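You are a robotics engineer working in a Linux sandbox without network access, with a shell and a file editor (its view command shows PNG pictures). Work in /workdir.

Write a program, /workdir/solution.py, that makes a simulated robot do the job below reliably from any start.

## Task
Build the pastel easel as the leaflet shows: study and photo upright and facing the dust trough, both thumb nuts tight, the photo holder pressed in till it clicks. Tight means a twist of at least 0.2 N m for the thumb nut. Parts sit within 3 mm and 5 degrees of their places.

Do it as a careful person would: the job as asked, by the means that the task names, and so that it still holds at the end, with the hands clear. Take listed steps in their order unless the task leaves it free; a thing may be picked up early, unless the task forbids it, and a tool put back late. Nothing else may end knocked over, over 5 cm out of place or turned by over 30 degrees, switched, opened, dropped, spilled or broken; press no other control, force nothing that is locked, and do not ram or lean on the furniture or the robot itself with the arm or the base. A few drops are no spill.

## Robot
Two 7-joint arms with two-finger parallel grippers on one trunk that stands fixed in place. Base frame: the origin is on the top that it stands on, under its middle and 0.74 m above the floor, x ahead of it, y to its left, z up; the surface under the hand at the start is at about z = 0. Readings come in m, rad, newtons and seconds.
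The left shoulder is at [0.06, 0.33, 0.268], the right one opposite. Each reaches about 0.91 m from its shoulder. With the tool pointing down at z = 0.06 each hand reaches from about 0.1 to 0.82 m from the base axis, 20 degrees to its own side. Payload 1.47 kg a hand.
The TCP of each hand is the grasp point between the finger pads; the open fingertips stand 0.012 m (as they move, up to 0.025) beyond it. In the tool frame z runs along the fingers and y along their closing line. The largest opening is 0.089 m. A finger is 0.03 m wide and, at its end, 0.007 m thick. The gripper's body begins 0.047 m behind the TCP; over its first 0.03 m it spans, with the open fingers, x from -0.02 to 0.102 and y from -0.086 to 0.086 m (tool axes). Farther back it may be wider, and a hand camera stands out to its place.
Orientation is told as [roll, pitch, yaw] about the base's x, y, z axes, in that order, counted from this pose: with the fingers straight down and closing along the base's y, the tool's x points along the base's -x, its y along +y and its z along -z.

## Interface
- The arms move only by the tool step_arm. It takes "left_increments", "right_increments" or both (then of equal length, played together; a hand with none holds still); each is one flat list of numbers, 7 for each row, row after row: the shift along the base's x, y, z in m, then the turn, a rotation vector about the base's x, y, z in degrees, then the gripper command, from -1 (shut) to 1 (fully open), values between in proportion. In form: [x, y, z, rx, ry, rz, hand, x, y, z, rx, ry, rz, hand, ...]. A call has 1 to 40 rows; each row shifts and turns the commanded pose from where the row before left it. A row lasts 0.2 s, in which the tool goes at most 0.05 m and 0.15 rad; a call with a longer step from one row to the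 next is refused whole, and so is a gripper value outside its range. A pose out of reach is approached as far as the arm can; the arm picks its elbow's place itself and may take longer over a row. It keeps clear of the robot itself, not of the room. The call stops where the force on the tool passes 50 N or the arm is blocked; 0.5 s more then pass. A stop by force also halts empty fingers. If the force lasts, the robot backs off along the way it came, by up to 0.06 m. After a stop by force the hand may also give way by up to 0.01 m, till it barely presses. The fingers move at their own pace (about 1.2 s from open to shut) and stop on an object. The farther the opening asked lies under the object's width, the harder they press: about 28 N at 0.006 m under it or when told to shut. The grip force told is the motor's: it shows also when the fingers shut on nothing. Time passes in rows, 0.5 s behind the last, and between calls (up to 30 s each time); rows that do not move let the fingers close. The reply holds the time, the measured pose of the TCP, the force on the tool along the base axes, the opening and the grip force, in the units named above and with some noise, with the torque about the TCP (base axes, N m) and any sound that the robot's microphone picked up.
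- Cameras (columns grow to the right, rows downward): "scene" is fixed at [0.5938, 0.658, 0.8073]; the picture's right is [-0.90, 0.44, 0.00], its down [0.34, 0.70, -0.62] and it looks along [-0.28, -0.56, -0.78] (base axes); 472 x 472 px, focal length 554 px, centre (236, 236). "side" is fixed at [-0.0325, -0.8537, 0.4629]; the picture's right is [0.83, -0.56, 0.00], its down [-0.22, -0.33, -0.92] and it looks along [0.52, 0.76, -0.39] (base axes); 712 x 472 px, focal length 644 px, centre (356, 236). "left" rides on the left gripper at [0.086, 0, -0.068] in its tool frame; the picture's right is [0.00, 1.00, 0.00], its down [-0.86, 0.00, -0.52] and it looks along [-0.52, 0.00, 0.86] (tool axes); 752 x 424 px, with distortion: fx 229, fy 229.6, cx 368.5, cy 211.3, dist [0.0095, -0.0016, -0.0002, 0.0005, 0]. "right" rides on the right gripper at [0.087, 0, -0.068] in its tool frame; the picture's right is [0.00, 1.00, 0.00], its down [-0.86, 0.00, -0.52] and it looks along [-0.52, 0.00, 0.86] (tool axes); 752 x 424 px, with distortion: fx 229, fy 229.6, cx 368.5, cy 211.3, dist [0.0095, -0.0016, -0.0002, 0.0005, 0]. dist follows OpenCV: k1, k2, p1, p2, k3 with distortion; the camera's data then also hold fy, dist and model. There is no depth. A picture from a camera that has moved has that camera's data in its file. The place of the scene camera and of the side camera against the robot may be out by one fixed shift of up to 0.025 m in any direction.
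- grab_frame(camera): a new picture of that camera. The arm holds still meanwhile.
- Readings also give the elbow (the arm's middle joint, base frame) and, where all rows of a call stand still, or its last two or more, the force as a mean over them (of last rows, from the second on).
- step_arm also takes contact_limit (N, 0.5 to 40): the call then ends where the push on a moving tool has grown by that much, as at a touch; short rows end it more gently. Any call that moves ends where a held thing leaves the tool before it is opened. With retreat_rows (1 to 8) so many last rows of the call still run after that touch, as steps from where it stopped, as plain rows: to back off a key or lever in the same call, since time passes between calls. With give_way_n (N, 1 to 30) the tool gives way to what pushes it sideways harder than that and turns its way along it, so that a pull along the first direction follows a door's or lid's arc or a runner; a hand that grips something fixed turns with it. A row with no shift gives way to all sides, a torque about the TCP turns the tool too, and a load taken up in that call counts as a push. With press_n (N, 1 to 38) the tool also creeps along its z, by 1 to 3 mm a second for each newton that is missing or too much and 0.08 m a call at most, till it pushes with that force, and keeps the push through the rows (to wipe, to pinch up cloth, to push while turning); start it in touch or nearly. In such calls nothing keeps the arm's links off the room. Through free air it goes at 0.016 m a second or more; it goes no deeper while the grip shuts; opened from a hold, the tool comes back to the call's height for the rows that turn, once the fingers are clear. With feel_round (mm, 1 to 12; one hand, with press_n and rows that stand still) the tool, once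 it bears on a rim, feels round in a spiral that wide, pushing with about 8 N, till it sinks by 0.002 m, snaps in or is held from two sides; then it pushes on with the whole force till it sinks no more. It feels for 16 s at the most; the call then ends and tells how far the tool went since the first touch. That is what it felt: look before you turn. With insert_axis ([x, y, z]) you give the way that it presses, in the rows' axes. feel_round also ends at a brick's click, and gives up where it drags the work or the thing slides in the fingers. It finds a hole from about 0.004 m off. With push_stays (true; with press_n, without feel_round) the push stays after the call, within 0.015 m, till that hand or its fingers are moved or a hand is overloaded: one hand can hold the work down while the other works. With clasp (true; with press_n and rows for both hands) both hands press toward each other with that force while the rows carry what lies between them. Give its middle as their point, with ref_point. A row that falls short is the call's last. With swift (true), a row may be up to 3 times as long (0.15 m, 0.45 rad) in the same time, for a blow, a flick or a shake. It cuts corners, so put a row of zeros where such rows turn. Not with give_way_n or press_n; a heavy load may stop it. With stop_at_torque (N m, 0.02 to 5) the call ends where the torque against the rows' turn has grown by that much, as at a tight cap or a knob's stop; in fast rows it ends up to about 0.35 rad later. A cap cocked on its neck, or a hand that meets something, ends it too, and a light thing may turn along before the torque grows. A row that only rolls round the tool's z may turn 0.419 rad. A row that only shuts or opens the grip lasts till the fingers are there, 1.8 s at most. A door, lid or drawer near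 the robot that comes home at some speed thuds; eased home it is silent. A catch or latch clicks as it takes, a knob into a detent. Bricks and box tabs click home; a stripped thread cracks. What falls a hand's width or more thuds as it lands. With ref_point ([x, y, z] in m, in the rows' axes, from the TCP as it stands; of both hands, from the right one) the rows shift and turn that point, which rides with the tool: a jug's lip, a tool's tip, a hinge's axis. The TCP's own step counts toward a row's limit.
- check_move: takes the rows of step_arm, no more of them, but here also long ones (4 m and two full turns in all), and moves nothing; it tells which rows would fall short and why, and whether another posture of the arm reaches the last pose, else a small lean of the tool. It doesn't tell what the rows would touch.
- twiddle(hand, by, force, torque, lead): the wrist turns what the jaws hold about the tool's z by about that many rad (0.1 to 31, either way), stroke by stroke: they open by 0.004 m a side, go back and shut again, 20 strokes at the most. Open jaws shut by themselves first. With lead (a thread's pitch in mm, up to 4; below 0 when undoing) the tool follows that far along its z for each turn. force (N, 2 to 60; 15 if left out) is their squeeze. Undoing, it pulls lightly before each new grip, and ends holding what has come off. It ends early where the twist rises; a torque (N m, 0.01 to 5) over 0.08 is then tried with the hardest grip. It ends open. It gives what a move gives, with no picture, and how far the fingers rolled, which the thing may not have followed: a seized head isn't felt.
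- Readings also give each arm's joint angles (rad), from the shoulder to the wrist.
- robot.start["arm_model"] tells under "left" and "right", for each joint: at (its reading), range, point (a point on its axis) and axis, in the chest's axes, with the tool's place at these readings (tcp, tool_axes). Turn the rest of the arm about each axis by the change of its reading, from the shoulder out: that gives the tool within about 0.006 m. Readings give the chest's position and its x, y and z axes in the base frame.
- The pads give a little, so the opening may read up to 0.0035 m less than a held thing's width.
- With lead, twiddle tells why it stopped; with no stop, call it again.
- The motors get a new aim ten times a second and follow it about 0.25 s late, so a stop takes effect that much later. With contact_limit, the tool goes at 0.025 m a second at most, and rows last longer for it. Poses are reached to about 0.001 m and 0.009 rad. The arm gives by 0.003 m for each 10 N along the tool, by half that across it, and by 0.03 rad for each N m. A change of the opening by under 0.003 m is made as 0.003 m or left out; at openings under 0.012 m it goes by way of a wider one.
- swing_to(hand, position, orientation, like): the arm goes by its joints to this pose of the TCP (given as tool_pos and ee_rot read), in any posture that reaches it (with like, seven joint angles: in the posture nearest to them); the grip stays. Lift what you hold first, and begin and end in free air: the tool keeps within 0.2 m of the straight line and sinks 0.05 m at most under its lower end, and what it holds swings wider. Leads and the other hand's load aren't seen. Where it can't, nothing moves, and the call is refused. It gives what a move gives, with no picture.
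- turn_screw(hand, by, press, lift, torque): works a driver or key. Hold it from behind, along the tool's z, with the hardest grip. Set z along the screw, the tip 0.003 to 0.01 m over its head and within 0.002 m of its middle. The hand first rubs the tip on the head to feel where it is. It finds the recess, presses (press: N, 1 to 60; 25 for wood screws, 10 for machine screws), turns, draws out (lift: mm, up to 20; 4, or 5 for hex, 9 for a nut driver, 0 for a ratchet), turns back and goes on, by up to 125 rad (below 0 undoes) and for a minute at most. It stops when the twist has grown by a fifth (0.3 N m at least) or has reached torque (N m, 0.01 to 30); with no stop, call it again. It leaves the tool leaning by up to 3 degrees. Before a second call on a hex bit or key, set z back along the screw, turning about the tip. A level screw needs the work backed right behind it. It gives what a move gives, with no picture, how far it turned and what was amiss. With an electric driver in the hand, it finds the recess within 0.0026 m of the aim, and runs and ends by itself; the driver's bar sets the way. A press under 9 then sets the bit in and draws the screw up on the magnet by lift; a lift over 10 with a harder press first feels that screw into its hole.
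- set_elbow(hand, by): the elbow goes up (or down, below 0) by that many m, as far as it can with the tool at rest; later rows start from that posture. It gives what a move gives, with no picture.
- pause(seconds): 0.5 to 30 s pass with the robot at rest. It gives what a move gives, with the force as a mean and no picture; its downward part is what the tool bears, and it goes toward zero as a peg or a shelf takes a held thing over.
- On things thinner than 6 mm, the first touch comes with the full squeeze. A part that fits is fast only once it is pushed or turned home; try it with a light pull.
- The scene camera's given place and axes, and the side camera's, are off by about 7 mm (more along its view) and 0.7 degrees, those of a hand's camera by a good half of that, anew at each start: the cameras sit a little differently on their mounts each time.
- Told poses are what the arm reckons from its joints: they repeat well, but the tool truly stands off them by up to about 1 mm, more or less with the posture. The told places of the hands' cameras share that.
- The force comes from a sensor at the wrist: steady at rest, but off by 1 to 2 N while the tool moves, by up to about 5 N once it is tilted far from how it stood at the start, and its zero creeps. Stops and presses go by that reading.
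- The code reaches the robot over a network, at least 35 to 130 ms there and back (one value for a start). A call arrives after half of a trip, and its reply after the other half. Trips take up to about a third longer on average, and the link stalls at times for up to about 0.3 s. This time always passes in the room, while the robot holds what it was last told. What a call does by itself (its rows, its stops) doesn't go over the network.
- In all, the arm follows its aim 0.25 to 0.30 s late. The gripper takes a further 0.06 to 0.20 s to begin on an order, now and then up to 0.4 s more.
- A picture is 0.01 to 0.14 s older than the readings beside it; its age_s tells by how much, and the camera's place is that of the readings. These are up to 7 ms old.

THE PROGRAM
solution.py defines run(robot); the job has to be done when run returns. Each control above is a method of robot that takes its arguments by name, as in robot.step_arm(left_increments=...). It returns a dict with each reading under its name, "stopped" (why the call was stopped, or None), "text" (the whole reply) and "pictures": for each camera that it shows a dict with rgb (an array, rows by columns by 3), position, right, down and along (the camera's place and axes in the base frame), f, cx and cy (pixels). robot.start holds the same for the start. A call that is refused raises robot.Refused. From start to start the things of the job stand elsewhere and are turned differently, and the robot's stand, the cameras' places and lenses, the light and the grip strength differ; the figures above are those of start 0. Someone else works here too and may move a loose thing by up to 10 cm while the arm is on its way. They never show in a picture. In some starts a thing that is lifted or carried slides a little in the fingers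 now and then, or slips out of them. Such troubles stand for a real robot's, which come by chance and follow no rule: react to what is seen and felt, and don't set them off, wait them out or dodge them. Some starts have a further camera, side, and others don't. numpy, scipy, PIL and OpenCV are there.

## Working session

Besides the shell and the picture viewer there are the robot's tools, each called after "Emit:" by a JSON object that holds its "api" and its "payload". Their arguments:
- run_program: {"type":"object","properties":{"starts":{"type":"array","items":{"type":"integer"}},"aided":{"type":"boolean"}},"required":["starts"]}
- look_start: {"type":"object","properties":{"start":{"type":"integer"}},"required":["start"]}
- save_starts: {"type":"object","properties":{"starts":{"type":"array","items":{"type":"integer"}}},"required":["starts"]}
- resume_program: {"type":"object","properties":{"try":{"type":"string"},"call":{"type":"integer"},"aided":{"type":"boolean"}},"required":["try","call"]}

Start 0 reads:
time_s: 0.0
left_tool_pos: [0.3608, 0.1528, 0.3154]
left_ee_rot: [0.0, -0.002, 0.002]
left_ft_force: [0.0, 0.0, 0.0]
left_ft_torque: [0.0, 0.0, 0.0]
left_finger_gap: 0.0888
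left_grip_force: 0.0
left_joint angles: [0.939, -0.471, -0.323, 2.213, -0.147, 1.379, -2.463]
left_elbow: [0.021, 0.411, 0.5521]
right_tool_pos: [0.4189, -0.1957, 0.2666]
right_ee_rot: [0.002, 0.0, 0.0]
right_ft_force: [0.0, 0.0, 0.0]
right_ft_torque: [0.0, 0.0, 0.0]
right_finger_gap: 0.0888
right_grip_force: 0.0
right_joint angles: [1.405, -0.531, -0.873, 2.229, -0.414, 1.297, -2.419]
right_elbow: [0.08, -0.4538, 0.5379]
chest position: [-0.0001, -0.0001, 0.268]
chest axes: [[1.0, 0.0004, 0.0], [-0.0004, 1.0, 0.0], [0.0, 0.0, 1.0]]
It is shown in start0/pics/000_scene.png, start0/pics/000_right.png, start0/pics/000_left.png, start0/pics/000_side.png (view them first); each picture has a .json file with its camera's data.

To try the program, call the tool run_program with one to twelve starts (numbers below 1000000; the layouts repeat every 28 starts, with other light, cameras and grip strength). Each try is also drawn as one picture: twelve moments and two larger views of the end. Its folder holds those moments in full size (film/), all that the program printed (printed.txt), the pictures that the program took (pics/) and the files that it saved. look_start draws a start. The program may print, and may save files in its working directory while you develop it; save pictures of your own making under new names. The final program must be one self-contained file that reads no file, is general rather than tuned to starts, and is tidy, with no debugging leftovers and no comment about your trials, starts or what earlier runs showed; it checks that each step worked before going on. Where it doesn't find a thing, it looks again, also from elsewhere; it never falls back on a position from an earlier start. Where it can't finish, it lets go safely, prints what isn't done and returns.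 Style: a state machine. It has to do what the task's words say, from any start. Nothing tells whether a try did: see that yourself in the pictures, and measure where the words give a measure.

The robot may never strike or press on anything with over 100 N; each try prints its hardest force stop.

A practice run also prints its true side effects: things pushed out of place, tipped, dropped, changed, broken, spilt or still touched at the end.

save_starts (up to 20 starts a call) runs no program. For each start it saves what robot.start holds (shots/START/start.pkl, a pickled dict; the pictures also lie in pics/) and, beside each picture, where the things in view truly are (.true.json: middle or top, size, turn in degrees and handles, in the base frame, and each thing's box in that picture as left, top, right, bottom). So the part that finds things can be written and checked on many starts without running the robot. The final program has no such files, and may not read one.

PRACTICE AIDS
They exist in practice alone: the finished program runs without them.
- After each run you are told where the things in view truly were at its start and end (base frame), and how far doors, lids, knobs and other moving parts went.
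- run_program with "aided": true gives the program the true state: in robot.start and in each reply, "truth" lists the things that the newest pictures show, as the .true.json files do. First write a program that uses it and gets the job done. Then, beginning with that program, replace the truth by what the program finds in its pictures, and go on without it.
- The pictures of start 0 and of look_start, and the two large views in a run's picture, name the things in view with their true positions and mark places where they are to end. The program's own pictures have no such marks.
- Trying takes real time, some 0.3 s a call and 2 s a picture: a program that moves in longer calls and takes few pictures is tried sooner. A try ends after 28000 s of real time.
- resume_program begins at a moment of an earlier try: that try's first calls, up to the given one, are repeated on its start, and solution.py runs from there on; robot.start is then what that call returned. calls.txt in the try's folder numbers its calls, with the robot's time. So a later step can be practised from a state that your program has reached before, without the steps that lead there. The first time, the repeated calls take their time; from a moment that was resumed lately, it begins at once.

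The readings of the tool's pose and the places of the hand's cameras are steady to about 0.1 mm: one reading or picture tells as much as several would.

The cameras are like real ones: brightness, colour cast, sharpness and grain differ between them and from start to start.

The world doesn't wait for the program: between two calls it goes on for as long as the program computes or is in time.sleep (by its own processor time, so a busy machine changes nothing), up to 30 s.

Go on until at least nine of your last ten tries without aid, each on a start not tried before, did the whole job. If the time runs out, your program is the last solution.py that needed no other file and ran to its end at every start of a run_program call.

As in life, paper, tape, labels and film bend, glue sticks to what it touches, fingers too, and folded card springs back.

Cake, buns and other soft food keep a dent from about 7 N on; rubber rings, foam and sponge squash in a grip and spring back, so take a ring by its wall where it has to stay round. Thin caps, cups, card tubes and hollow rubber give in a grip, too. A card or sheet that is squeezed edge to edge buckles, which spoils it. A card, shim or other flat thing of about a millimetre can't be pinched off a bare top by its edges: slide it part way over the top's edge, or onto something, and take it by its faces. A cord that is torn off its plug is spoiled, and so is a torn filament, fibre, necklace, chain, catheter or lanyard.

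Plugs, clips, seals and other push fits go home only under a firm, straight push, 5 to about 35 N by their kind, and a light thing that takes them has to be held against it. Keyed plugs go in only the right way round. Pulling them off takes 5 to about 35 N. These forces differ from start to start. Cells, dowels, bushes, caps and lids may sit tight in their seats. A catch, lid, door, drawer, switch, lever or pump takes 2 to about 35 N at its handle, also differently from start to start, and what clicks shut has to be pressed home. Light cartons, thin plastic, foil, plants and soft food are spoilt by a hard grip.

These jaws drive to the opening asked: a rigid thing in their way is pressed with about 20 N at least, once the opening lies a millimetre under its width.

```bash
cd /workdir; ls -laR . | head -50; cat start0/pics/*.json
```

```text
.:
total 16
drwxr-xr-x  4 agent agent 4096 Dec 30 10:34 .
drwxr-xr-x 22 root  root  4096 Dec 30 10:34 ..
drwxr-xr-x  2 agent agent 4096 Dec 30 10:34 pics
drwxr-xr-x  3 agent agent 4096 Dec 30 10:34 start0

./pics:
total 8
drwxr-xr-x 2 agent agent 4096 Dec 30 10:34 .
drwxr-xr-x 4 agent agent 4096 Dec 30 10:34 ..

./start0:
total 12
drwxr-xr-x 3 agent agent 4096 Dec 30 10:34 .
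drwxr-xr-x 4 agent agent 4096 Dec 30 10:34 ..
drwxr-xr-x 2 agent agent 4096 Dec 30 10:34 pics

./start0/pics:
total 1716
drwxr-xr-x 2 agent agent   4096 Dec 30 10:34 .
drwxr-xr-x 3 agent agent   4096 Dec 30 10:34 ..
-rw-r--r-- 1 agent agent    275 Jan  1  1970 000_left.json
-rw-r--r-- 1 agent agent 407599 Jan  1  1970 000_left.png
-rw-r--r-- 1 agent agent    275 Jan  1  1970 000_right.json
-rw-r--r-- 1 agent agent 464062 Jan  1  1970 000_right.png
-rw-r--r-- 1 agent agent    193 Jan  1  1970 000_scene.json
-rw-r--r-- 1 agent agent 352331 Jan  1  1970 000_scene.png
-rw-r--r-- 1 agent agent    198 Jan  1  1970 000_side.json
-rw-r--r-- 1 agent agent 499621 Jan  1  1970 000_side.png
{"position": [0.2746, 0.1525, 0.3836], "right": [-0.0032, 1.0, -0.0009], "down": [0.8554, 0.0032, 0.5179], "along": [0.5179, 0.0009, -0.8554], "f": 229.0, "cx": 368.5, "cy": 211.3, "fy": 229.6, "dist": [0.0095, -0.0016, -0.0002, 0.0005, 0], "model": "radial", "age_s": 0.102}{"position": [0.3326, -0.1965, 0.3349], "right": [-0.0019, 1.0, 0.0005], "down": [0.8562, 0.0014, 0.5166], "along": [0.5166, 0.0014, -0.8562], "f": 229.0, "cx": 368.5, "cy": 211.3, "fy": 229.6, "dist": [0.0095, -0.0016, -0.0002, 0.0005, 0], "model": "radial", "age_s": 0.108}{"position": [0.5938, 0.658, 0.8073], "right": [-0.8972, 0.4416, 0.0], "down": [0.345, 0.701, -0.6241], "along": [-0.2756, -0.56, -0.7813], "f": 553.6, "cx": 236.0, "cy": 236.0, "age_s": 0.076}{"position": [-0.0325, -0.8537, 0.4629], "right": [0.8267, -0.5627, 0.0], "down": [-0.2219, -0.326, -0.919], "along": [0.5171, 0.7597, -0.3943], "f": 643.9, "cx": 356.0, "cy": 236.0, "age_s": 0.102}
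```

View /workdir/start0/pics/000_scene.png

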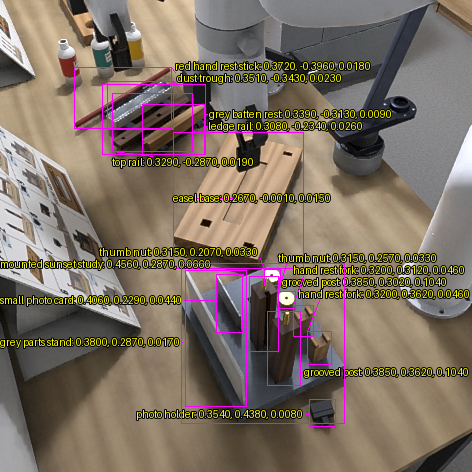

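View /workdir/start0/pics/000_right.png

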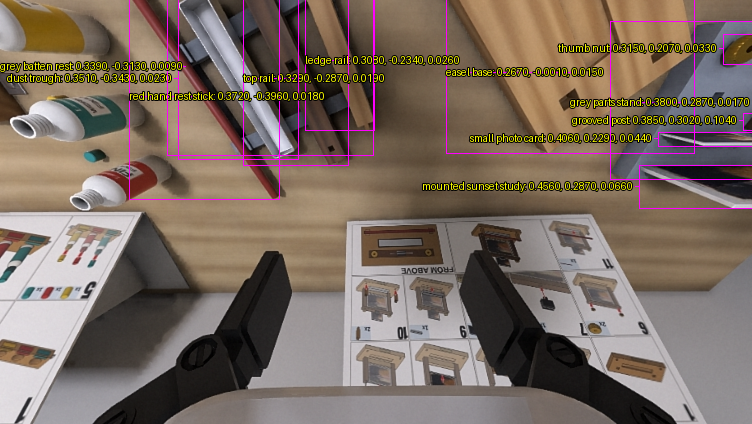

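View /workdir/start0/pics/000_left.png

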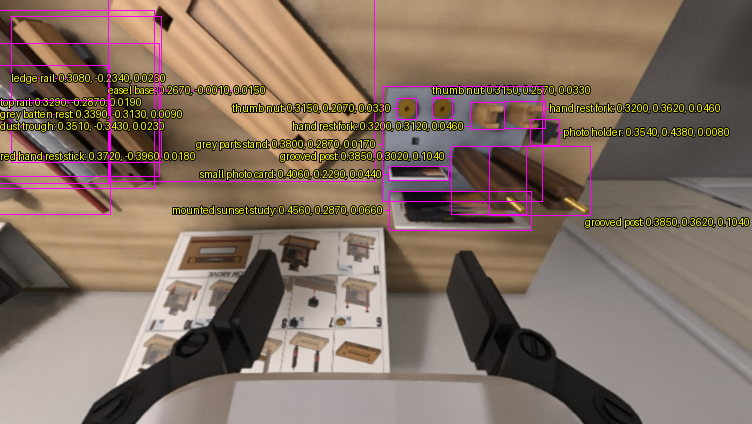

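View /workdir/start0/pics/000_side.png

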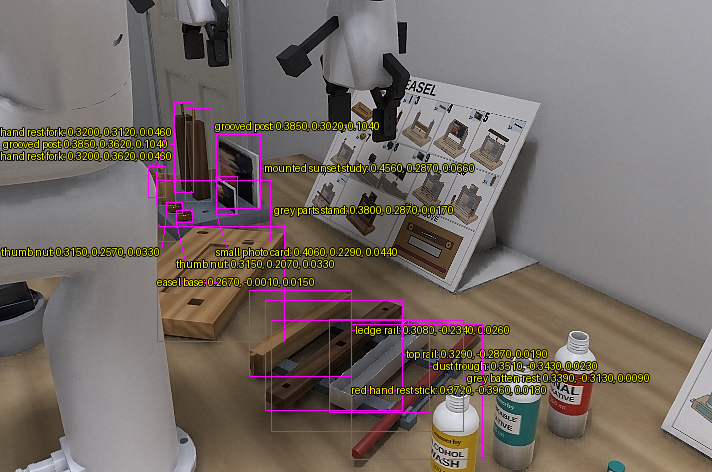

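Emit:
{"api": "save_starts", "payload": {"starts": [0,1,2,3,4,5,6,7,8,9,10,11,12,13,14,15,16,17,18,19]}}

```text
shots/0: start.pkl, pics/000_scene.true.json, pics/000_right.true.json, pics/000_left.true.json, pics/000_side.true.json
shots/1: start.pkl, pics/000_scene.true.json, pics/000_right.true.json, pics/000_left.true.json, pics/000_side.true.json
shots/2: start.pkl, pics/000_scene.true.json, pics/000_right.true.json, pics/000_left.true.json, pics/000_side.true.json
shots/3: start.pkl, pics/000_scene.true.json, pics/000_right.true.json, pics/000_left.true.json, pics/000_side.true.json
shots/4: start.pkl, pics/000_scene.true.json, pics/000_right.true.json, pics/000_left.true.json, pics/000_side.true.json
shots/5: start.pkl, pics/000_scene.true.json, pics/000_right.true.json, pics/000_left.true.json, pics/000_side.true.json
shots/6: start.pkl, pics/000_scene.true.json, pics/000_right.true.json, pics/000_left.true.json, pics/000_side.true.json
shots/7: start.pkl, pics/000_scene.true.json, pics/000_right.true.json, pics/000_left.true.json, pics/000_side.true.json
shots/8: start.pkl, pics/000_scene.true.json, pics/000_right.true.json, pics/000_left.true.json, pics/000_side.true.json
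shots/9: start.pkl, pics/000_scene.true.json, pics/000_right.true.json, pics/000_left.true.json, pics/000_side.true.json
shots/10: start.pkl, pics/000_scene.true.json, pics/000_right.true.json, pics/000_left.true.json, pics/000_side.true.json
shots/11: start.pkl, pics/000_scene.true.json, pics/000_right.true.json, pics/000_left.true.json, pics/000_side.true.json
shots/12: start.pkl, pics/000_scene.true.json, pics/000_right.true.json, pics/000_left.true.json, pics/000_side.true.json
shots/13: start.pkl, pics/000_scene.true.json, pics/000_right.true.json, pics/000_left.true.json, pics/000_side.true.json
shots/14: start.pkl, pics/000_scene.true.json, pics/000_right.true.json, pics/000_left.true.json, pics/000_side.true.json
shots/15: start.pkl, pics/000_scene.true.json, pics/000_right.true.json, pics/000_left.true.json, pics/000_side.true.json
shots/16: start.pkl, pics/000_scene.true.json, pics/000_right.true.json, pics/000_left.true.json, pics/000_side.true.json
shots/17: start.pkl, pics/000_scene.true.json, pics/000_right.true.json, pics/000_left.true.json, pics/000_side.true.json
shots/18: start.pkl, pics/000_scene.true.json, pics/000_right.true.json, pics/000_left.true.json, pics/000_side.true.json
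shots/19: start.pkl, pics/000_scene.true.json, pics/000_right.true.json, pics/000_left.true.json, pics/000_side.true.json
```

Emit:
{"api": "look_start", "payload": {"start": 1}}

```text
time_s: 0.0
left_tool_pos: [0.3732, 0.1182, 0.3047]
left_ee_rot: [0.001, 0.002, 0.0]
left_ft_force: [0.0, 0.0, 0.0]
left_ft_torque: [0.0, 0.0, 0.0]
left_finger_gap: 0.0888
left_grip_force: 0.0
left_joint angles: [1.054, -0.372, -0.386, 2.161, -0.141, 1.332, -2.416]
left_elbow: [0.0471, 0.393, 0.5591]
right_tool_pos: [0.4149, -0.2033, 0.2721]
right_ee_rot: [0.0, 0.0, 0.004]
right_ft_force: [0.0, 0.0, 0.0]
right_ft_torque: [0.0, 0.0, 0.0]
right_finger_gap: 0.0888
right_grip_force: 0.1
right_joint angles: [1.393, -0.565, -0.857, 2.232, -0.431, 1.325, -2.416]
right_elbow: [0.077, -0.463, 0.534]
chest position: [0.0002, -0.0, 0.2681]
chest axes: [[1.0, 0.0004, 0.0], [-0.0004, 1.0, 0.0], [0.0, 0.0, 1.0]]
pictures: runs/002_start1/pics/000_scene.png, runs/002_start1/pics/000_right.png, runs/002_start1/pics/000_left.png, runs/002_start1/pics/000_side.png
```

```bash
cd /workdir; ls shots/0/pics shots/1/pics runs runs/*/*; cat shots/0/pics/000_scene.true.json; python3 -c "
import pickle
d=pickle.load(open('shots/0/start.pkl','rb'))
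for k,v in d.items():
    if k=='pictures':
        for c,p in v.items(): print(c,{a:(b if a!='rgb' else b.shape) for a,b in p.items()})
    else: print(k,repr(v))
"; nproc; free -g; python3 --version; python3 -c "import cv2,scipy,numpy;print(cv2.__version__,scipy.__version__,numpy.__version__)"; pip list 2>/dev/null
```

```text
runs:
002_start1

runs/002_start1/pics:
000_left.json
000_left.png
000_right.json
000_right.png
000_scene.json
000_scene.png
000_side.json
000_side.png

shots/0/pics:
000_left.json
000_left.png
000_left.true.json
000_right.json
000_right.png
000_right.true.json
000_scene.json
000_scene.png
000_scene.true.json
000_side.json
000_side.png
000_side.true.json

shots/1/pics:
000_left.json
000_left.png
000_left.true.json
000_right.json
000_right.png
000_right.true.json
000_scene.json
000_scene.png
000_scene.true.json
000_side.json
000_side.png
000_side.true.json
{"time_s": 0.0, "things": [{"name": "easel base", "centre": [0.267, -0.001, 0.015], "size": [0.3, 0.16, 0.03], "yaw": -135.0, "tilt": 0, "foot_top_z": [0.0, 0.03], "box": [173, 132, 303, 268]}, {"name": "grooved post", "centre": [0.385, 0.362, 0.104], "size": [0.026, 0.028, 0.196], "yaw": -90.0, "tilt": 0, "foot_top_z": [0.006, 0.202], "box": [267, 311, 300, 385]}, {"name": "hand rest fork", "centre": [0.32, 0.362, 0.046], "size": [0.016, 0.026, 0.072], "yaw": -90.0, "tilt": 0, "foot_top_z": [0.01, 0.082], "box": [307, 331, 331, 364]}, {"name": "grooved post", "centre": [0.385, 0.302, 0.104], "size": [0.026, 0.028, 0.196], "yaw": 90.0, "tilt": 0, "foot_top_z": [0.006, 0.202], "box": [249, 276, 278, 351]}, {"name": "hand rest fork", "centre": [0.32, 0.312, 0.046], "size": [0.016, 0.026, 0.072], "yaw": -90.0, "tilt": 0, "foot_top_z": [0.01, 0.082], "box": [293, 305, 313, 336]}, {"name": "mounted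 sunset study", "centre": [0.456, 0.287, 0.066], "size": [0.19, 0.005, 0.12], "yaw": -90.0, "tilt": 2, "foot_top_z": [0.006, 0.126], "box": [185, 270, 246, 406]}, {"name": "ledge rail", "centre": [0.308, -0.234, 0.026], "size": [0.19, 0.022, 0.028], "yaw": 22.0, "tilt": 0, "foot_top_z": [0.012, 0.04], "box": [142, 104, 204, 154]}, {"name": "top rail", "centre": [0.329, -0.287, 0.019], "size": [0.244, 0.028, 0.014], "yaw": 22.0, "tilt": 0, "foot_top_z": [0.012, 0.026], "box": [112, 93, 192, 151]}, {"name": "small photo card", "centre": [0.406, 0.229, 0.044], "size": [0.087, 0.002, 0.06], "yaw": -90.0, "tilt": 1, "foot_top_z": [0.014, 0.074], "box": [216, 274, 242, 332]}, {"name": "dust trough", "centre": [0.351, -0.343, 0.023], "size": [0.17, 0.032, 0.022], "yaw": 22.0, "tilt": 0, "foot_top_z": [0.012, 0.034], "box": [107, 81, 173, 129]}, {"name": "red hand rest stick", "centre": [0.372, -0.396, 0.018], "size": [0.28, 0.012, 0.012], "yaw": 22.0, "tilt": 13, "foot_top_z": [0.011, 0.025], "box": [74, 67, 171, 128]}, {"name": "thumb nut", "centre": [0.315, 0.257, 0.033], "size": [0.027, 0.027, 0.014], "yaw": -90.0, "tilt": 0, "foot_top_z": [0.026, 0.04], "box": [278, 291, 295, 308]}, {"name": "thumb nut", "centre": [0.315, 0.207, 0.033], "size": [0.027, 0.027, 0.014], "yaw": -90.0, "tilt": 0, "foot_top_z": [0.026, 0.04], "box": [264, 269, 280, 285]}, {"name": "photo holder", "centre": [0.354, 0.438, 0.008], "size": [0.032, 0.016, 0.033], "yaw": -12.0, "tilt": 90, "foot_top_z": [0.0, 0.016], "box": [309, 399, 335, 426]}, {"name": "grey batten rest", "centre": [0.339, -0.313, 0.009], "size": [0.21, 0.128, 0.018], "yaw": -68.0, "tilt": 0, "foot_top_z": [0.0, 0.018], "box": [102, 84, 205, 154]}, {"name": "grey parts stand", "centre": [0.38, 0.287, 0.017], "size": [0.214, 0.18, 0.034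], "yaw": -90.0, "tilt": 0, "foot_top_z": [0.0, 0.034], "box": [181, 263, 344, 423]}]}stopped None
text 'time_s: 0.0\nleft_tool_pos: [0.3608, 0.1528, 0.3154]\nleft_ee_rot: [0.0, -0.002, 0.002]\nleft_ft_force: [0.0, 0.0, 0.0]\nleft_ft_torque: [0.0, 0.0, 0.0]\nleft_finger_gap: 0.0888\nleft_grip_force: 0.0\nleft_joint angles: [0.939, -0.471, -0.323, 2.213, -0.147, 1.379, -2.463]\nleft_elbow: [0.021, 0.411, 0.5521]\nright_tool_pos: [0.4189, -0.1957, 0.2666]\nright_ee_rot: [0.002, 0.0, 0.0]\nright_ft_force: [0.0, 0.0, 0.0]\nright_ft_torque: [0.0, 0.0, 0.0]\nright_finger_gap: 0.0888\nright_grip_force: 0.0\nright_joint angles: [1.405, -0.531, -0.873, 2.229, -0.414, 1.297, -2.419]\nright_elbow: [0.08, -0.4538, 0.5379]\nchest position: [-0.0001, -0.0001, 0.268]\nchest axes: [[1.0, 0.0004, 0.0], [-0.0004, 1.0, 0.0], [0.0, 0.0, 1.0]]'
time_s 0.0
left_tool_pos [0.3608, 0.1528, 0.3154]
left_ee_rot [0.0, -0.002, 0.002]
left_ft_force [0.0, 0.0, 0.0]
left_ft_torque [0.0, 0.0, 0.0]
left_finger_gap 0.0888
left_grip_force 0.0
left_joint angles [0.939, -0.471, -0.323, 2.213, -0.147, 1.379, -2.463]
left_elbow [0.021, 0.411, 0.5521]
right_tool_pos [0.4189, -0.1957, 0.2666]
right_ee_rot [0.002, 0.0, 0.0]
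right_ft_force [0.0, 0.0, 0.0]
right_ft_torque [0.0, 0.0, 0.0]
right_finger_gap 0.0888
right_grip_force 0.0
right_joint angles [1.405, -0.531, -0.873, 2.229, -0.414, 1.297, -2.419]
right_elbow [0.08, -0.4538, 0.5379]
chest position [-0.0001, -0.0001, 0.268]
chest axes [[1.0, 0.0004, 0.0], [-0.0004, 1.0, 0.0], [0.0, 0.0, 1.0]]
scene {'position': array([0.5938, 0.658 , 0.8073]), 'right': array([-0.8972,  0.4416,  0.    ]), 'down': array([ 0.345 ,  0.701 , -0.6241]), 'along': array([-0.2756, -0.56  , -0.7813]), 'f': 553.6, 'cx': 236.0, 'cy': 236.0, 'age_s': 0.076, 'rgb': (472, 472, 3)}
right {'position': array([ 0.3326, -0.1965,  0.3349]), 'right': array([-1.9e-03,  1.0e+00,  5.0e-04]), 'down': array([0.8562, 0.0014, 0.5166]), 'along': array([ 0.5166,  0.0014, -0.8562]), 'f': 229.0, 'cx': 368.5, 'cy': 211.3, 'fy': 229.6, 'dist': array([ 0.0095, -0.0016, -0.0002,  0.0005,  0.    ]), 'model': 'radial', 'age_s': 0.108, 'rgb': (424, 752, 3)}
left {'position': array([0.2746, 0.1525, 0.3836]), 'right': array([-3.2e-03,  1.0e+00, -9.0e-04]), 'down': array([0.8554, 0.0032, 0.5179]), 'along': array([ 0.5179,  0.0009, -0.8554]), 'f': 229.0, 'cx': 368.5, 'cy': 211.3, 'fy': 229.6, 'dist': array([ 0.0095, -0.0016, -0.0002,  0.0005,  0.    ]), 'model': 'radial', 'age_s': 0.102, 'rgb': (424, 752, 3)}
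side {'position': array([-0.0325, -0.8537,  0.4629]), 'right': array([ 0.8267, -0.5627,  0.    ]), 'down': array([-0.2219, -0.326 , -0.919 ]), 'along': array([ 0.5171,  0.7597, -0.3943]), 'f': 643.9, 'cx': 356.0, 'cy': 236.0, 'age_s': 0.102, 'rgb': (472, 712, 3)}
arm_model {'left': {'at': [0.93846, -0.47141, -0.32254, 2.21325, -0.14713, 1.37951, -2.46249], 'range': [[-3.05433, 3.05433], [-2.02458, 2.05949], [-3.05433, 3.05433], [-0.05236, 3.15905], [-3.05433, 3.05433], [-1.65806, 3.10669], [-3.05433, 3.05433]], 'point': [[0.06, 0.33, 0.0], [0.06, 0.33, 0.0], [-0.0186, 0.4373, 0.2611], [0.021, 0.4114, 0.2837], [0.3015, 0.2004, 0.2942], [0.3015, 0.2004, 0.2942], [0.3609, 0.1527, 0.1973]], 'axis': [[0.0, 0.0, -1.0], [0.8067, 0.591, 0.0], [0.2684, -0.3663, -0.891], [0.5982, 0.7883, -0.1439], [-0.7653, 0.6153, 0.189], [0.6266, 0.7793, 0.0001], [-0.0009, 0.0006, 1.0]], 'slides': [False, False, False, False, False, False, False], 'tcp': [0.361, 0.1526, 0.0475], 'tool_axes': [[-1.0, -0.002, -0.0009], [-0.002, 1.0, -0.0006], [0.0009, -0.0006, -1.0]]}, 'right': {'at': [1.40499, -0.53128, -0.87301, 2.22896, -0.41382, 1.2973, -2.41815], 'range': [[-3.05433, 3.05433], [-2.02458, 2.05949], [-3.05433, 3.05433], [-0.05236, 3.15905], [-3.05433, 3.05433], [-1.65806, 3.10669], [-3.05433, 3.05433]], 'point': [[0.06, -0.33, 0.0], [0.06, -0.33, 0.0], [0.0355, -0.4764, 0.2527], [0.08, -0.4544, 0.2697], [0.3621, -0.2466, 0.2456], [0.3621, -0.2466, 0.2456], [0.419, -0.1962, 0.1486]], 'axis': [[0.0, 0.0, 1.0], [-0.9863, 0.1651, 0.0], [-0.0836, -0.4997, 0.8622], [-0.5247, 0.7577, 0.3882], [0.7214, 0.6378, -0.2698], [-0.6622, 0.7494, 0.0011], [-0.0005, 0.001, -1.0]], 'slides': [False, False, False, False, False, False, False], 'tcp': [0.4189, -0.1961, -0.0012], 'tool_axes': [[-1.0, -0.0003, 0.0005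], [-0.0003, 1.0, 0.001], [-0.0005, 0.001, -1.0]]}}
2
               total        used        free      shared  buff/cache   available
Mem:               3           0           3           0           0           3
Swap:              0           0           0
Python 3.13.15
4.12.0 1.16.1 2.3.5
```

Emit:
{"api": "save_starts", "payload": {"starts": [20,21,22,23,24,25,26,27,28,29]}}

```text
shots/20: start.pkl, pics/000_scene.true.json, pics/000_right.true.json, pics/000_left.true.json, pics/000_side.true.json
shots/21: start.pkl, pics/000_scene.true.json, pics/000_right.true.json, pics/000_left.true.json, pics/000_side.true.json
shots/22: start.pkl, pics/000_scene.true.json, pics/000_right.true.json, pics/000_left.true.json, pics/000_side.true.json
shots/23: start.pkl, pics/000_scene.true.json, pics/000_right.true.json, pics/000_left.true.json, pics/000_side.true.json
shots/24: start.pkl, pics/000_scene.true.json, pics/000_right.true.json, pics/000_left.true.json, pics/000_side.true.json
shots/25: start.pkl, pics/000_scene.true.json, pics/000_right.true.json, pics/000_left.true.json, pics/000_side.true.json
shots/26: start.pkl, pics/000_scene.true.json, pics/000_right.true.json, pics/000_left.true.json, pics/000_side.true.json
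shots/27: start.pkl, pics/000_scene.true.json, pics/000_right.true.json, pics/000_left.true.json, pics/000_side.true.json
shots/28: start.pkl, pics/000_scene.true.json, pics/000_right.true.json, pics/000_left.true.json, pics/000_side.true.json
shots/29: start.pkl, pics/000_scene.true.json, pics/000_right.true.json, pics/000_left.true.json, pics/000_side.true.json
```

```bash
cd /workdir; python3 - <<'E'
import json,glob,os,pickle
for s in range(30):
    th={}
    for f in sorted(glob.glob(f'shots/{s}/pics/*.true.json')):
        for t in json.load(open(f))['things']:
            th[(t['name'],tuple(t['centre']))]=t
    d=pickle.load(open(f'shots/{s}/start.pkl','rb'))
    print('==',s,list(d['pictures']),d['left_tool_pos'],d['right_tool_pos'])
    for k in sorted(th):
        t=th[k]
        if s<3 or t['name'] in('easel base','grey batten rest','grey parts stand','photo holder'):
            print('  ',t['name'],t['centre'],t['size'],t['yaw'],t['tilt'],t['foot_top_z'],{a:b for a,b in t.items() if a not in('name','centre','size','yaw','tilt','foot_top_z','box')})
E
```

```text
== 0 ['scene', 'right', 'left', 'side'] [0.3608, 0.1528, 0.3154] [0.4189, -0.1957, 0.2666]
   dust trough [0.351, -0.343, 0.023] [0.17, 0.032, 0.022] 22.0 0 [0.012, 0.034] {}
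   easel base [0.267, -0.001, 0.015] [0.3, 0.16, 0.03] -135.0 0 [0.0, 0.03] {}
   grey batten rest [0.339, -0.313, 0.009] [0.21, 0.128, 0.018] -68.0 0 [0.0, 0.018] {}
   grey parts stand [0.38, 0.287, 0.017] [0.214, 0.18, 0.034] -90.0 0 [0.0, 0.034] {}
   grooved post [0.385, 0.302, 0.104] [0.026, 0.028, 0.196] 90.0 0 [0.006, 0.202] {}
   grooved post [0.385, 0.362, 0.104] [0.026, 0.028, 0.196] -90.0 0 [0.006, 0.202] {}
   hand rest fork [0.32, 0.312, 0.046] [0.016, 0.026, 0.072] -90.0 0 [0.01, 0.082] {}
   hand rest fork [0.32, 0.362, 0.046] [0.016, 0.026, 0.072] -90.0 0 [0.01, 0.082] {}
   ledge rail [0.308, -0.234, 0.026] [0.19, 0.022, 0.028] 22.0 0 [0.012, 0.04] {}
   mounted sunset study [0.456, 0.287, 0.066] [0.19, 0.005, 0.12] -90.0 2 [0.006, 0.126] {}
   photo holder [0.354, 0.438, 0.008] [0.032, 0.016, 0.033] -12.0 90 [0.0, 0.016] {}
   red hand rest stick [0.372, -0.396, 0.018] [0.28, 0.012, 0.012] 22.0 13 [0.011, 0.025] {}
   small photo card [0.406, 0.229, 0.044] [0.087, 0.002, 0.06] -90.0 1 [0.014, 0.074] {}
   thumb nut [0.315, 0.207, 0.033] [0.027, 0.027, 0.014] -90.0 0 [0.026, 0.04] {}
   thumb nut [0.315, 0.257, 0.033] [0.027, 0.027, 0.014] -90.0 0 [0.026, 0.04] {}
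   top rail [0.329, -0.287, 0.019] [0.244, 0.028, 0.014] 22.0 0 [0.012, 0.026] {}
== 1 ['scene', 'right', 'left', 'side'] [0.3732, 0.1182, 0.3047] [0.4149, -0.2033, 0.2721]
   dust trough [0.368, -0.357, 0.023] [0.17, 0.032, 0.022] 26.0 0 [0.012, 0.034] {}
   easel base [0.313, -0.005, 0.015] [0.3, 0.16, 0.03] -31.0 0 [0.0, 0.03] {}
   easel leaflet [0.649, -0.106, 0.133] [0.42, 0.193, 0.265] -90.0 0 [0.0, 0.265] {}
   grey batten rest [0.354, -0.328, 0.009] [0.21, 0.128, 0.018] -64.0 0 [0.0, 0.018] {}
   grooved post [0.397, 0.299, 0.104] [0.026, 0.028, 0.196] 85.0 0 [0.006, 0.202] {}
   grooved post [0.402, 0.359, 0.104] [0.026, 0.028, 0.196] -95.0 0 [0.006, 0.202] {}
   hand rest fork [0.333, 0.314, 0.046] [0.016, 0.026, 0.072] -95.0 0 [0.01, 0.082] {}
   hand rest fork [0.337, 0.364, 0.046] [0.016, 0.026, 0.072] -95.0 0 [0.01, 0.082] {}
   ledge rail [0.317, -0.251, 0.026] [0.19, 0.022, 0.028] 26.0 0 [0.012, 0.04] {}
   mounted sunset study [0.466, 0.278, 0.066] [0.19, 0.005, 0.12] -95.0 2 [0.006, 0.126] {}
   photo holder [0.282, 0.455, 0.008] [0.032, 0.016, 0.033] 73.0 90 [0.0, 0.016] {}
   red hand rest stick [0.393, -0.408, 0.018] [0.28, 0.012, 0.012] 26.0 13 [0.011, 0.025] {}
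   small photo card [0.411, 0.224, 0.044] [0.087, 0.002, 0.06] -95.0 1 [0.014, 0.074] {}
   thumb nut [0.319, 0.21, 0.033] [0.027, 0.027, 0.014] -95.0 0 [0.026, 0.04] {}
   thumb nut [0.323, 0.26, 0.033] [0.027, 0.027, 0.014] -95.0 0 [0.026, 0.04] {}
   top rail [0.342, -0.303, 0.019] [0.244, 0.028, 0.014] 26.0 0 [0.012, 0.026] {}
== 2 ['scene', 'right', 'left', 'side'] [0.2578, 0.6783, 0.2769] [0.4607, -0.0408, 0.351]
   dust trough [0.386, -0.195, 0.023] [0.17, 0.032, 0.022] 5.0 0 [0.012, 0.034] {}
   easel base [0.301, 0.108, 0.015] [0.3, 0.16, 0.03] -17.0 0 [0.0, 0.03] {}
   easel leaflet [0.619, 0.205, 0.133] [0.42, 0.193, 0.265] -96.0 0 [0.0, 0.265] {}
   grey batten rest [0.384, -0.163, 0.009] [0.21, 0.128, 0.018] -85.0 0 [0.0, 0.018] {}
   grooved post [0.287, 0.369, 0.104] [0.026, 0.028, 0.196] 89.0 0 [0.006, 0.202] {}
   grooved post [0.289, 0.429, 0.104] [0.026, 0.028, 0.196] -91.0 0 [0.006, 0.202] {}
   hand rest fork [0.223, 0.381, 0.046] [0.016, 0.026, 0.072] -91.0 0 [0.01, 0.082] {}
   hand rest fork [0.224, 0.43, 0.046] [0.016, 0.026, 0.072] -91.0 0 [0.01, 0.082] {}
   ledge rail [0.377, -0.079, 0.026] [0.19, 0.022, 0.028] 5.0 0 [0.012, 0.04] {}
   mounted sunset study [0.357, 0.352, 0.066] [0.19, 0.005, 0.12] -91.0 2 [0.006, 0.126] {}
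   photo holder [0.38, 0.534, 0.008] [0.032, 0.016, 0.033] -87.0 90 [0.0, 0.016] {}
   red hand rest stick [0.391, -0.252, 0.018] [0.28, 0.012, 0.012] 5.0 13 [0.011, 0.025] {}
   small photo card [0.306, 0.295, 0.044] [0.087, 0.002, 0.06] -91.0 1 [0.014, 0.074] {}
   thumb nut [0.215, 0.276, 0.033] [0.027, 0.027, 0.014] -91.0 0 [0.026, 0.04] {}
   thumb nut [0.216, 0.326, 0.033] [0.027, 0.027, 0.014] -91.0 0 [0.026, 0.04] {}
   top rail [0.381, -0.135, 0.019] [0.244, 0.028, 0.014] 5.0 0 [0.012, 0.026] {}
== 3 ['scene', 'right', 'left', 'side'] [0.3676, 0.2813, 0.3388] [0.3834, -0.0795, 0.3292]
   easel base [0.257, 0.056, 0.015] [0.3, 0.16, 0.03] -6.0 0 [0.0, 0.03] {}
   grey batten rest [0.318, -0.186, 0.009] [0.21, 0.128, 0.018] -95.0 0 [0.0, 0.018] {}
   grey parts stand [0.418, 0.414, 0.017] [0.214, 0.18, 0.034] -101.0 0 [0.0, 0.034] {}
   photo holder [0.291, 0.245, 0.008] [0.032, 0.016, 0.033] 46.0 90 [0.0, 0.016] {}
== 4 ['scene', 'right', 'left', 'side'] [0.387, 0.2536, 0.2946] [0.3794, -0.0976, 0.3186]
   easel base [0.311, 0.047, 0.015] [0.3, 0.16, 0.03] -172.0 0 [0.0, 0.03] {}
   grey batten rest [0.336, -0.185, 0.009] [0.21, 0.128, 0.018] -86.0 0 [0.0, 0.018] {}
   grey parts stand [0.331, 0.434, 0.017] [0.214, 0.18, 0.034] -117.0 0 [0.0, 0.034] {}
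   photo holder [0.455, 0.2, 0.008] [0.032, 0.016, 0.033] -59.0 90 [0.0, 0.016] {}
== 5 ['scene', 'right', 'left', 'side'] [0.4555, 0.0822, 0.2663] [0.4291, -0.328, 0.2792]
   easel base [0.225, -0.102, 0.015] [0.3, 0.16, 0.03] 68.0 0 [0.0, 0.03] {}
   grey batten rest [0.393, -0.432, 0.009] [0.21, 0.128, 0.018] -116.0 0 [0.0, 0.018] {}
   grey parts stand [0.36, 0.237, 0.017] [0.214, 0.18, 0.034] -100.0 0 [0.0, 0.034] {}
   photo holder [0.516, 0.106, 0.008] [0.032, 0.016, 0.033] -121.0 90 [0.0, 0.016] {}
== 6 ['scene', 'right', 'left', 'side'] [0.4116, 0.2117, 0.3232] [0.6653, -0.3297, 0.2166]
   easel base [0.293, 0.033, 0.015] [0.3, 0.16, 0.03] -17.0 0 [0.0, 0.03] {}
   photo holder [0.408, 0.493, 0.008] [0.032, 0.016, 0.033] 157.0 90 [0.0, 0.016] {}
== 7 ['scene', 'right', 'left', 'side'] [0.3636, 0.1442, 0.3522] [0.4306, -0.1689, 0.2583]
   easel base [0.354, 0.005, 0.015] [0.3, 0.16, 0.03] -85.0 0 [0.0, 0.03] {}
   grey batten rest [0.399, -0.333, 0.009] [0.21, 0.128, 0.018] -111.0 0 [0.0, 0.018] {}
   photo holder [0.489, 0.059, 0.008] [0.032, 0.016, 0.033] 7.0 90 [0.0, 0.016] {}
== 8 ['scene', 'right', 'left', 'side'] [0.417, 0.2011, 0.2745] [0.3619, -0.1506, 0.3585]
   easel base [0.314, 0.001, 0.015] [0.3, 0.16, 0.03] -48.0 0 [0.0, 0.03] {}
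   grey parts stand [0.317, 0.331, 0.017] [0.214, 0.18, 0.034] -109.0 0 [0.0, 0.034] {}
   photo holder [0.522, 0.171, 0.008] [0.032, 0.016, 0.033] -114.0 90 [0.0, 0.016] {}
== 9 ['scene', 'right', 'left', 'side'] [0.3824, 0.0844, 0.3569] [0.4599, -0.3539, 0.2712]
   easel base [0.323, -0.074, 0.015] [0.3, 0.16, 0.03] 150.0 0 [0.0, 0.03] {}
   grey batten rest [0.38, -0.387, 0.009] [0.21, 0.128, 0.018] -69.0 0 [0.0, 0.018] {}
   photo holder [0.228, 0.125, 0.008] [0.032, 0.016, 0.033] -143.0 90 [0.0, 0.016] {}
== 10 ['scene', 'right', 'left', 'side'] [0.451, 0.2221, 0.2666] [0.4371, -0.1495, 0.2808]
   easel base [0.244, 0.012, 0.015] [0.3, 0.16, 0.03] -38.0 0 [0.0, 0.03] {}
   grey parts stand [0.327, 0.321, 0.017] [0.214, 0.18, 0.034] -103.0 0 [0.0, 0.034] {}
   photo holder [0.515, 0.308, 0.008] [0.032, 0.016, 0.033] 2.0 90 [0.0, 0.016] {}
== 11 ['scene', 'right', 'left', 'side'] [0.3697, 0.1296, 0.318] [0.4682, -0.3239, 0.2685]
   easel base [0.232, -0.045, 0.015] [0.3, 0.16, 0.03] -3.0 0 [0.0, 0.03] {}
   grey batten rest [0.372, -0.308, 0.009] [0.21, 0.128, 0.018] -118.0 0 [0.0, 0.018] {}
   grey parts stand [0.41, 0.22, 0.017] [0.214, 0.18, 0.034] -72.0 0 [0.0, 0.034] {}
   photo holder [0.234, 0.219, 0.008] [0.032, 0.016, 0.033] -27.0 90 [0.0, 0.016] {}
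== 12 ['scene', 'right', 'left', 'side'] [0.3654, 0.1413, 0.3168] [0.4319, -0.1667, 0.2754]
   easel base [0.352, -0.02, 0.015] [0.3, 0.16, 0.03] -177.0 0 [0.0, 0.03] {}
   grey parts stand [0.399, 0.254, 0.017] [0.214, 0.18, 0.034] -89.0 0 [0.0, 0.034] {}
   photo holder [0.258, 0.172, 0.008] [0.032, 0.016, 0.033] -97.0 90 [0.0, 0.016] {}
== 13 ['scene', 'right', 'left', 'side'] [0.1618, 0.7172, 0.3057] [0.383, -0.0837, 0.3215]
   easel base [0.27, 0.088, 0.015] [0.3, 0.16, 0.03] -142.0 0 [0.0, 0.03] {}
   grey batten rest [0.394, -0.189, 0.009] [0.21, 0.128, 0.018] -90.0 0 [0.0, 0.018] {}
   photo holder [0.515, 0.289, 0.008] [0.032, 0.016, 0.033] 177.0 90 [0.0, 0.016] {}
== 14 ['scene', 'right', 'left', 'side'] [0.4166, 0.2015, 0.2639] [0.3659, -0.1398, 0.3645]
   easel base [0.352, 0.007, 0.015] [0.3, 0.16, 0.03] -86.0 0 [0.0, 0.03] {}
   grey parts stand [0.392, 0.339, 0.017] [0.214, 0.18, 0.034] -95.0 0 [0.0, 0.034] {}
   photo holder [0.502, 0.138, 0.008] [0.032, 0.016, 0.033] -131.0 90 [0.0, 0.016] {}
== 15 ['scene', 'right', 'left', 'side'] [0.3668, 0.1371, 0.306] [0.4039, -0.2261, 0.2748]
   easel base [0.352, -0.009, 0.015] [0.3, 0.16, 0.03] -88.0 0 [0.0, 0.03] {}
   grey batten rest [0.385, -0.29, 0.009] [0.21, 0.128, 0.018] -90.0 0 [0.0, 0.018] {}
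   grey parts stand [0.404, 0.338, 0.017] [0.214, 0.18, 0.034] -93.0 0 [0.0, 0.034] {}
   photo holder [0.235, 0.371, 0.008] [0.032, 0.016, 0.033] 142.0 90 [0.0, 0.016] {}
== 16 ['scene', 'right', 'left', 'side'] [0.3653, 0.2836, 0.3483] [0.4559, -0.0796, 0.2766]
   easel base [0.269, 0.085, 0.015] [0.3, 0.16, 0.03] 19.0 0 [0.0, 0.03] {}
   grey batten rest [0.431, -0.268, 0.009] [0.21, 0.128, 0.018] -77.0 0 [0.0, 0.018] {}
   photo holder [0.187, 0.456, 0.008] [0.032, 0.016, 0.033] -84.0 90 [0.0, 0.016] {}
== 17 ['scene', 'right', 'left', 'side'] [0.4028, 0.2912, 0.34] [0.3817, -0.0862, 0.3132]
   easel base [0.231, 0.039, 0.015] [0.3, 0.16, 0.03] 5.0 0 [0.0, 0.03] {}
   grey batten rest [0.428, -0.2, 0.009] [0.21, 0.128, 0.018] -93.0 0 [0.0, 0.018] {}
   photo holder [0.242, 0.181, 0.008] [0.032, 0.016, 0.033] 149.0 90 [0.0, 0.016] {}
== 18 ['scene', 'right', 'left', 'side'] [0.3521, 0.3012, 0.3404] [0.3881, -0.0489, 0.3338]
   easel base [0.176, 0.05, 0.015] [0.3, 0.16, 0.03] 85.0 0 [0.0, 0.03] {}
   grey parts stand [0.36, 0.362, 0.017] [0.214, 0.18, 0.034] -97.0 0 [0.0, 0.034] {}
   photo holder [0.171, 0.394, 0.008] [0.032, 0.016, 0.033] -164.0 90 [0.0, 0.016] {}
== 19 ['scene', 'right', 'left', 'side'] [0.4255, 0.1827, 0.2992] [0.3696, -0.1303, 0.3249]
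   easel base [0.28, 0.0, 0.015] [0.3, 0.16, 0.03] 153.0 0 [0.0, 0.03] {}
   grey parts stand [0.367, 0.322, 0.017] [0.214, 0.18, 0.034] -110.0 0 [0.0, 0.034] {}
   photo holder [0.516, 0.026, 0.008] [0.032, 0.016, 0.033] -119.0 90 [0.0, 0.016] {}
== 20 ['scene', 'right', 'left', 'side'] [0.4622, 0.0149, 0.3241] [0.3706, -0.2766, 0.3668]
   easel base [0.264, -0.12, 0.015] [0.3, 0.16, 0.03] -179.0 0 [0.0, 0.03] {}
   grey parts stand [0.38, 0.208, 0.017] [0.214, 0.18, 0.034] -90.0 0 [0.0, 0.034] {}
   photo holder [0.38, 0.056, 0.008] [0.032, 0.016, 0.033] 39.0 90 [0.0, 0.016] {}
== 21 ['scene', 'right', 'left', 'side'] [0.4026, 0.7162, 0.2721] [0.4456, -0.1234, 0.2696]
   easel base [0.354, 0.046, 0.015] [0.3, 0.16, 0.03] -75.0 0 [0.0, 0.03] {}
   grey batten rest [0.426, -0.274, 0.009] [0.21, 0.128, 0.018] -87.0 0 [0.0, 0.018] {}
   photo holder [0.356, 0.473, 0.008] [0.032, 0.016, 0.033] -15.0 90 [0.0, 0.016] {}
== 22 ['scene', 'right', 'left', 'side'] [0.3859, 0.2559, 0.3002] [0.3869, -0.0618, 0.2751]
   easel base [0.272, 0.125, 0.015] [0.3, 0.16, 0.03] -162.0 0 [0.0, 0.03] {}
   grey batten rest [0.329, -0.167, 0.009] [0.21, 0.128, 0.018] -77.0 0 [0.0, 0.018] {}
   grey parts stand [0.341, 0.394, 0.017] [0.214, 0.18, 0.034] -76.0 0 [0.0, 0.034] {}
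   photo holder [0.512, 0.331, 0.008] [0.032, 0.016, 0.033] -90.0 90 [0.0, 0.016] {}
== 23 ['scene', 'right', 'left', 'side'] [0.3365, 0.2006, 0.3593] [0.3754, -0.1125, 0.3333]
   easel base [0.352, 0.053, 0.015] [0.3, 0.16, 0.03] 83.0 0 [0.0, 0.03] {}
   grey parts stand [0.358, 0.364, 0.017] [0.214, 0.18, 0.034] -86.0 0 [0.0, 0.034] {}
   photo holder [0.182, 0.078, 0.008] [0.032, 0.016, 0.033] -64.0 90 [0.0, 0.016] {}
== 24 ['scene', 'right', 'left', 'side'] [0.369, 0.3517, 0.3173] [0.3892, -0.051, 0.3402]
   easel base [0.255, 0.095, 0.015] [0.3, 0.16, 0.03] -166.0 0 [0.0, 0.03] {}
   grey parts stand [0.324, 0.38, 0.017] [0.214, 0.18, 0.034] -87.0 0 [0.0, 0.034] {}
   photo holder [0.19, 0.422, 0.008] [0.032, 0.016, 0.033] -35.0 90 [0.0, 0.016] {}
== 25 ['scene', 'right', 'left', 'side'] [0.4066, 0.2215, 0.2853] [0.4322, -0.1664, 0.3037]
   easel base [0.269, 0.068, 0.015] [0.3, 0.16, 0.03] 9.0 0 [0.0, 0.03] {}
   grey parts stand [0.295, 0.336, 0.017] [0.214, 0.18, 0.034] -73.0 0 [0.0, 0.034] {}
   photo holder [0.36, 0.502, 0.008] [0.032, 0.016, 0.033] -82.0 90 [0.0, 0.016] {}
== 26 ['scene', 'right', 'left', 'side'] [0.4396, 0.4536, 0.3524] [0.3892, 0.0385, 0.2926]
   easel base [0.327, 0.215, 0.015] [0.3, 0.16, 0.03] 163.0 0 [0.0, 0.03] {}
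   grey batten rest [0.281, -0.076, 0.009] [0.21, 0.128, 0.018] -117.0 0 [0.0, 0.018] {}
   grey parts stand [0.397, 0.529, 0.017] [0.214, 0.18, 0.034] -82.0 0 [0.0, 0.034] {}
   photo holder [0.291, 0.511, 0.008] [0.032, 0.016, 0.033] -4.0 90 [0.0, 0.016] {}
== 27 ['scene', 'right', 'left', 'side'] [0.4618, 0.0265, 0.2772] [0.434, -0.3302, 0.2767]
   easel base [0.228, -0.091, 0.015] [0.3, 0.16, 0.03] 4.0 0 [0.0, 0.03] {}
   grey batten rest [0.318, -0.314, 0.009] [0.21, 0.128, 0.018] -79.0 0 [0.0, 0.018] {}
   photo holder [0.239, 0.092, 0.008] [0.032, 0.016, 0.033] -88.0 90 [0.0, 0.016] {}
== 28 ['scene', 'right', 'left', 'side'] [0.3696, 0.1294, 0.3441] [0.3491, -0.1764, 0.346]
   easel base [0.267, -0.002, 0.015] [0.3, 0.16, 0.03] -135.0 0 [0.0, 0.03] {}
   grey batten rest [0.339, -0.313, 0.009] [0.21, 0.128, 0.018] -68.0 0 [0.0, 0.018] {}
   grey parts stand [0.38, 0.287, 0.017] [0.214, 0.18, 0.034] -90.0 0 [0.0, 0.034] {}
   photo holder [0.354, 0.438, 0.008] [0.032, 0.016, 0.033] -12.0 90 [0.0, 0.016] {}
== 29 ['scene', 'right', 'left', 'side'] [0.3654, 0.1404, 0.31] [0.3672, -0.1356, 0.3258]
   easel base [0.313, -0.005, 0.015] [0.3, 0.16, 0.03] -31.0 0 [0.0, 0.03] {}
   grey parts stand [0.391, 0.284, 0.017] [0.214, 0.18, 0.034] -95.0 0 [0.0, 0.034] {}
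   photo holder [0.282, 0.455, 0.008] [0.032, 0.016, 0.033] 73.0 90 [0.0, 0.016] {}
```

```bash
cd /workdir; mkdir -p tmp; python3 - <<'E'
import pickle,numpy as np,cv2
for name,cam,cols,ss in (('sceneA','scene',4,range(0,12)),('sceneB','scene',4,range(12,28)),('sideA','side',3,range(0,9))):
    ims=[]
    for s in ss:
        d=pickle.load(open(f'shots/{s}/start.pkl','rb'))
        im=d['pictures'][cam]['rgb'][:,:,::-1].copy()
        cv2.putText(im,str(s),(5,25),0,0.9,(0,0,255),2)
        ims.append(im)
    rows=[np.hstack(ims[i:i+cols]) for i in range(0,len(ims),cols)]
    cv2.imwrite(f'tmp/{name}.png',np.vstack(rows))
E
```

```text
(no output)
```

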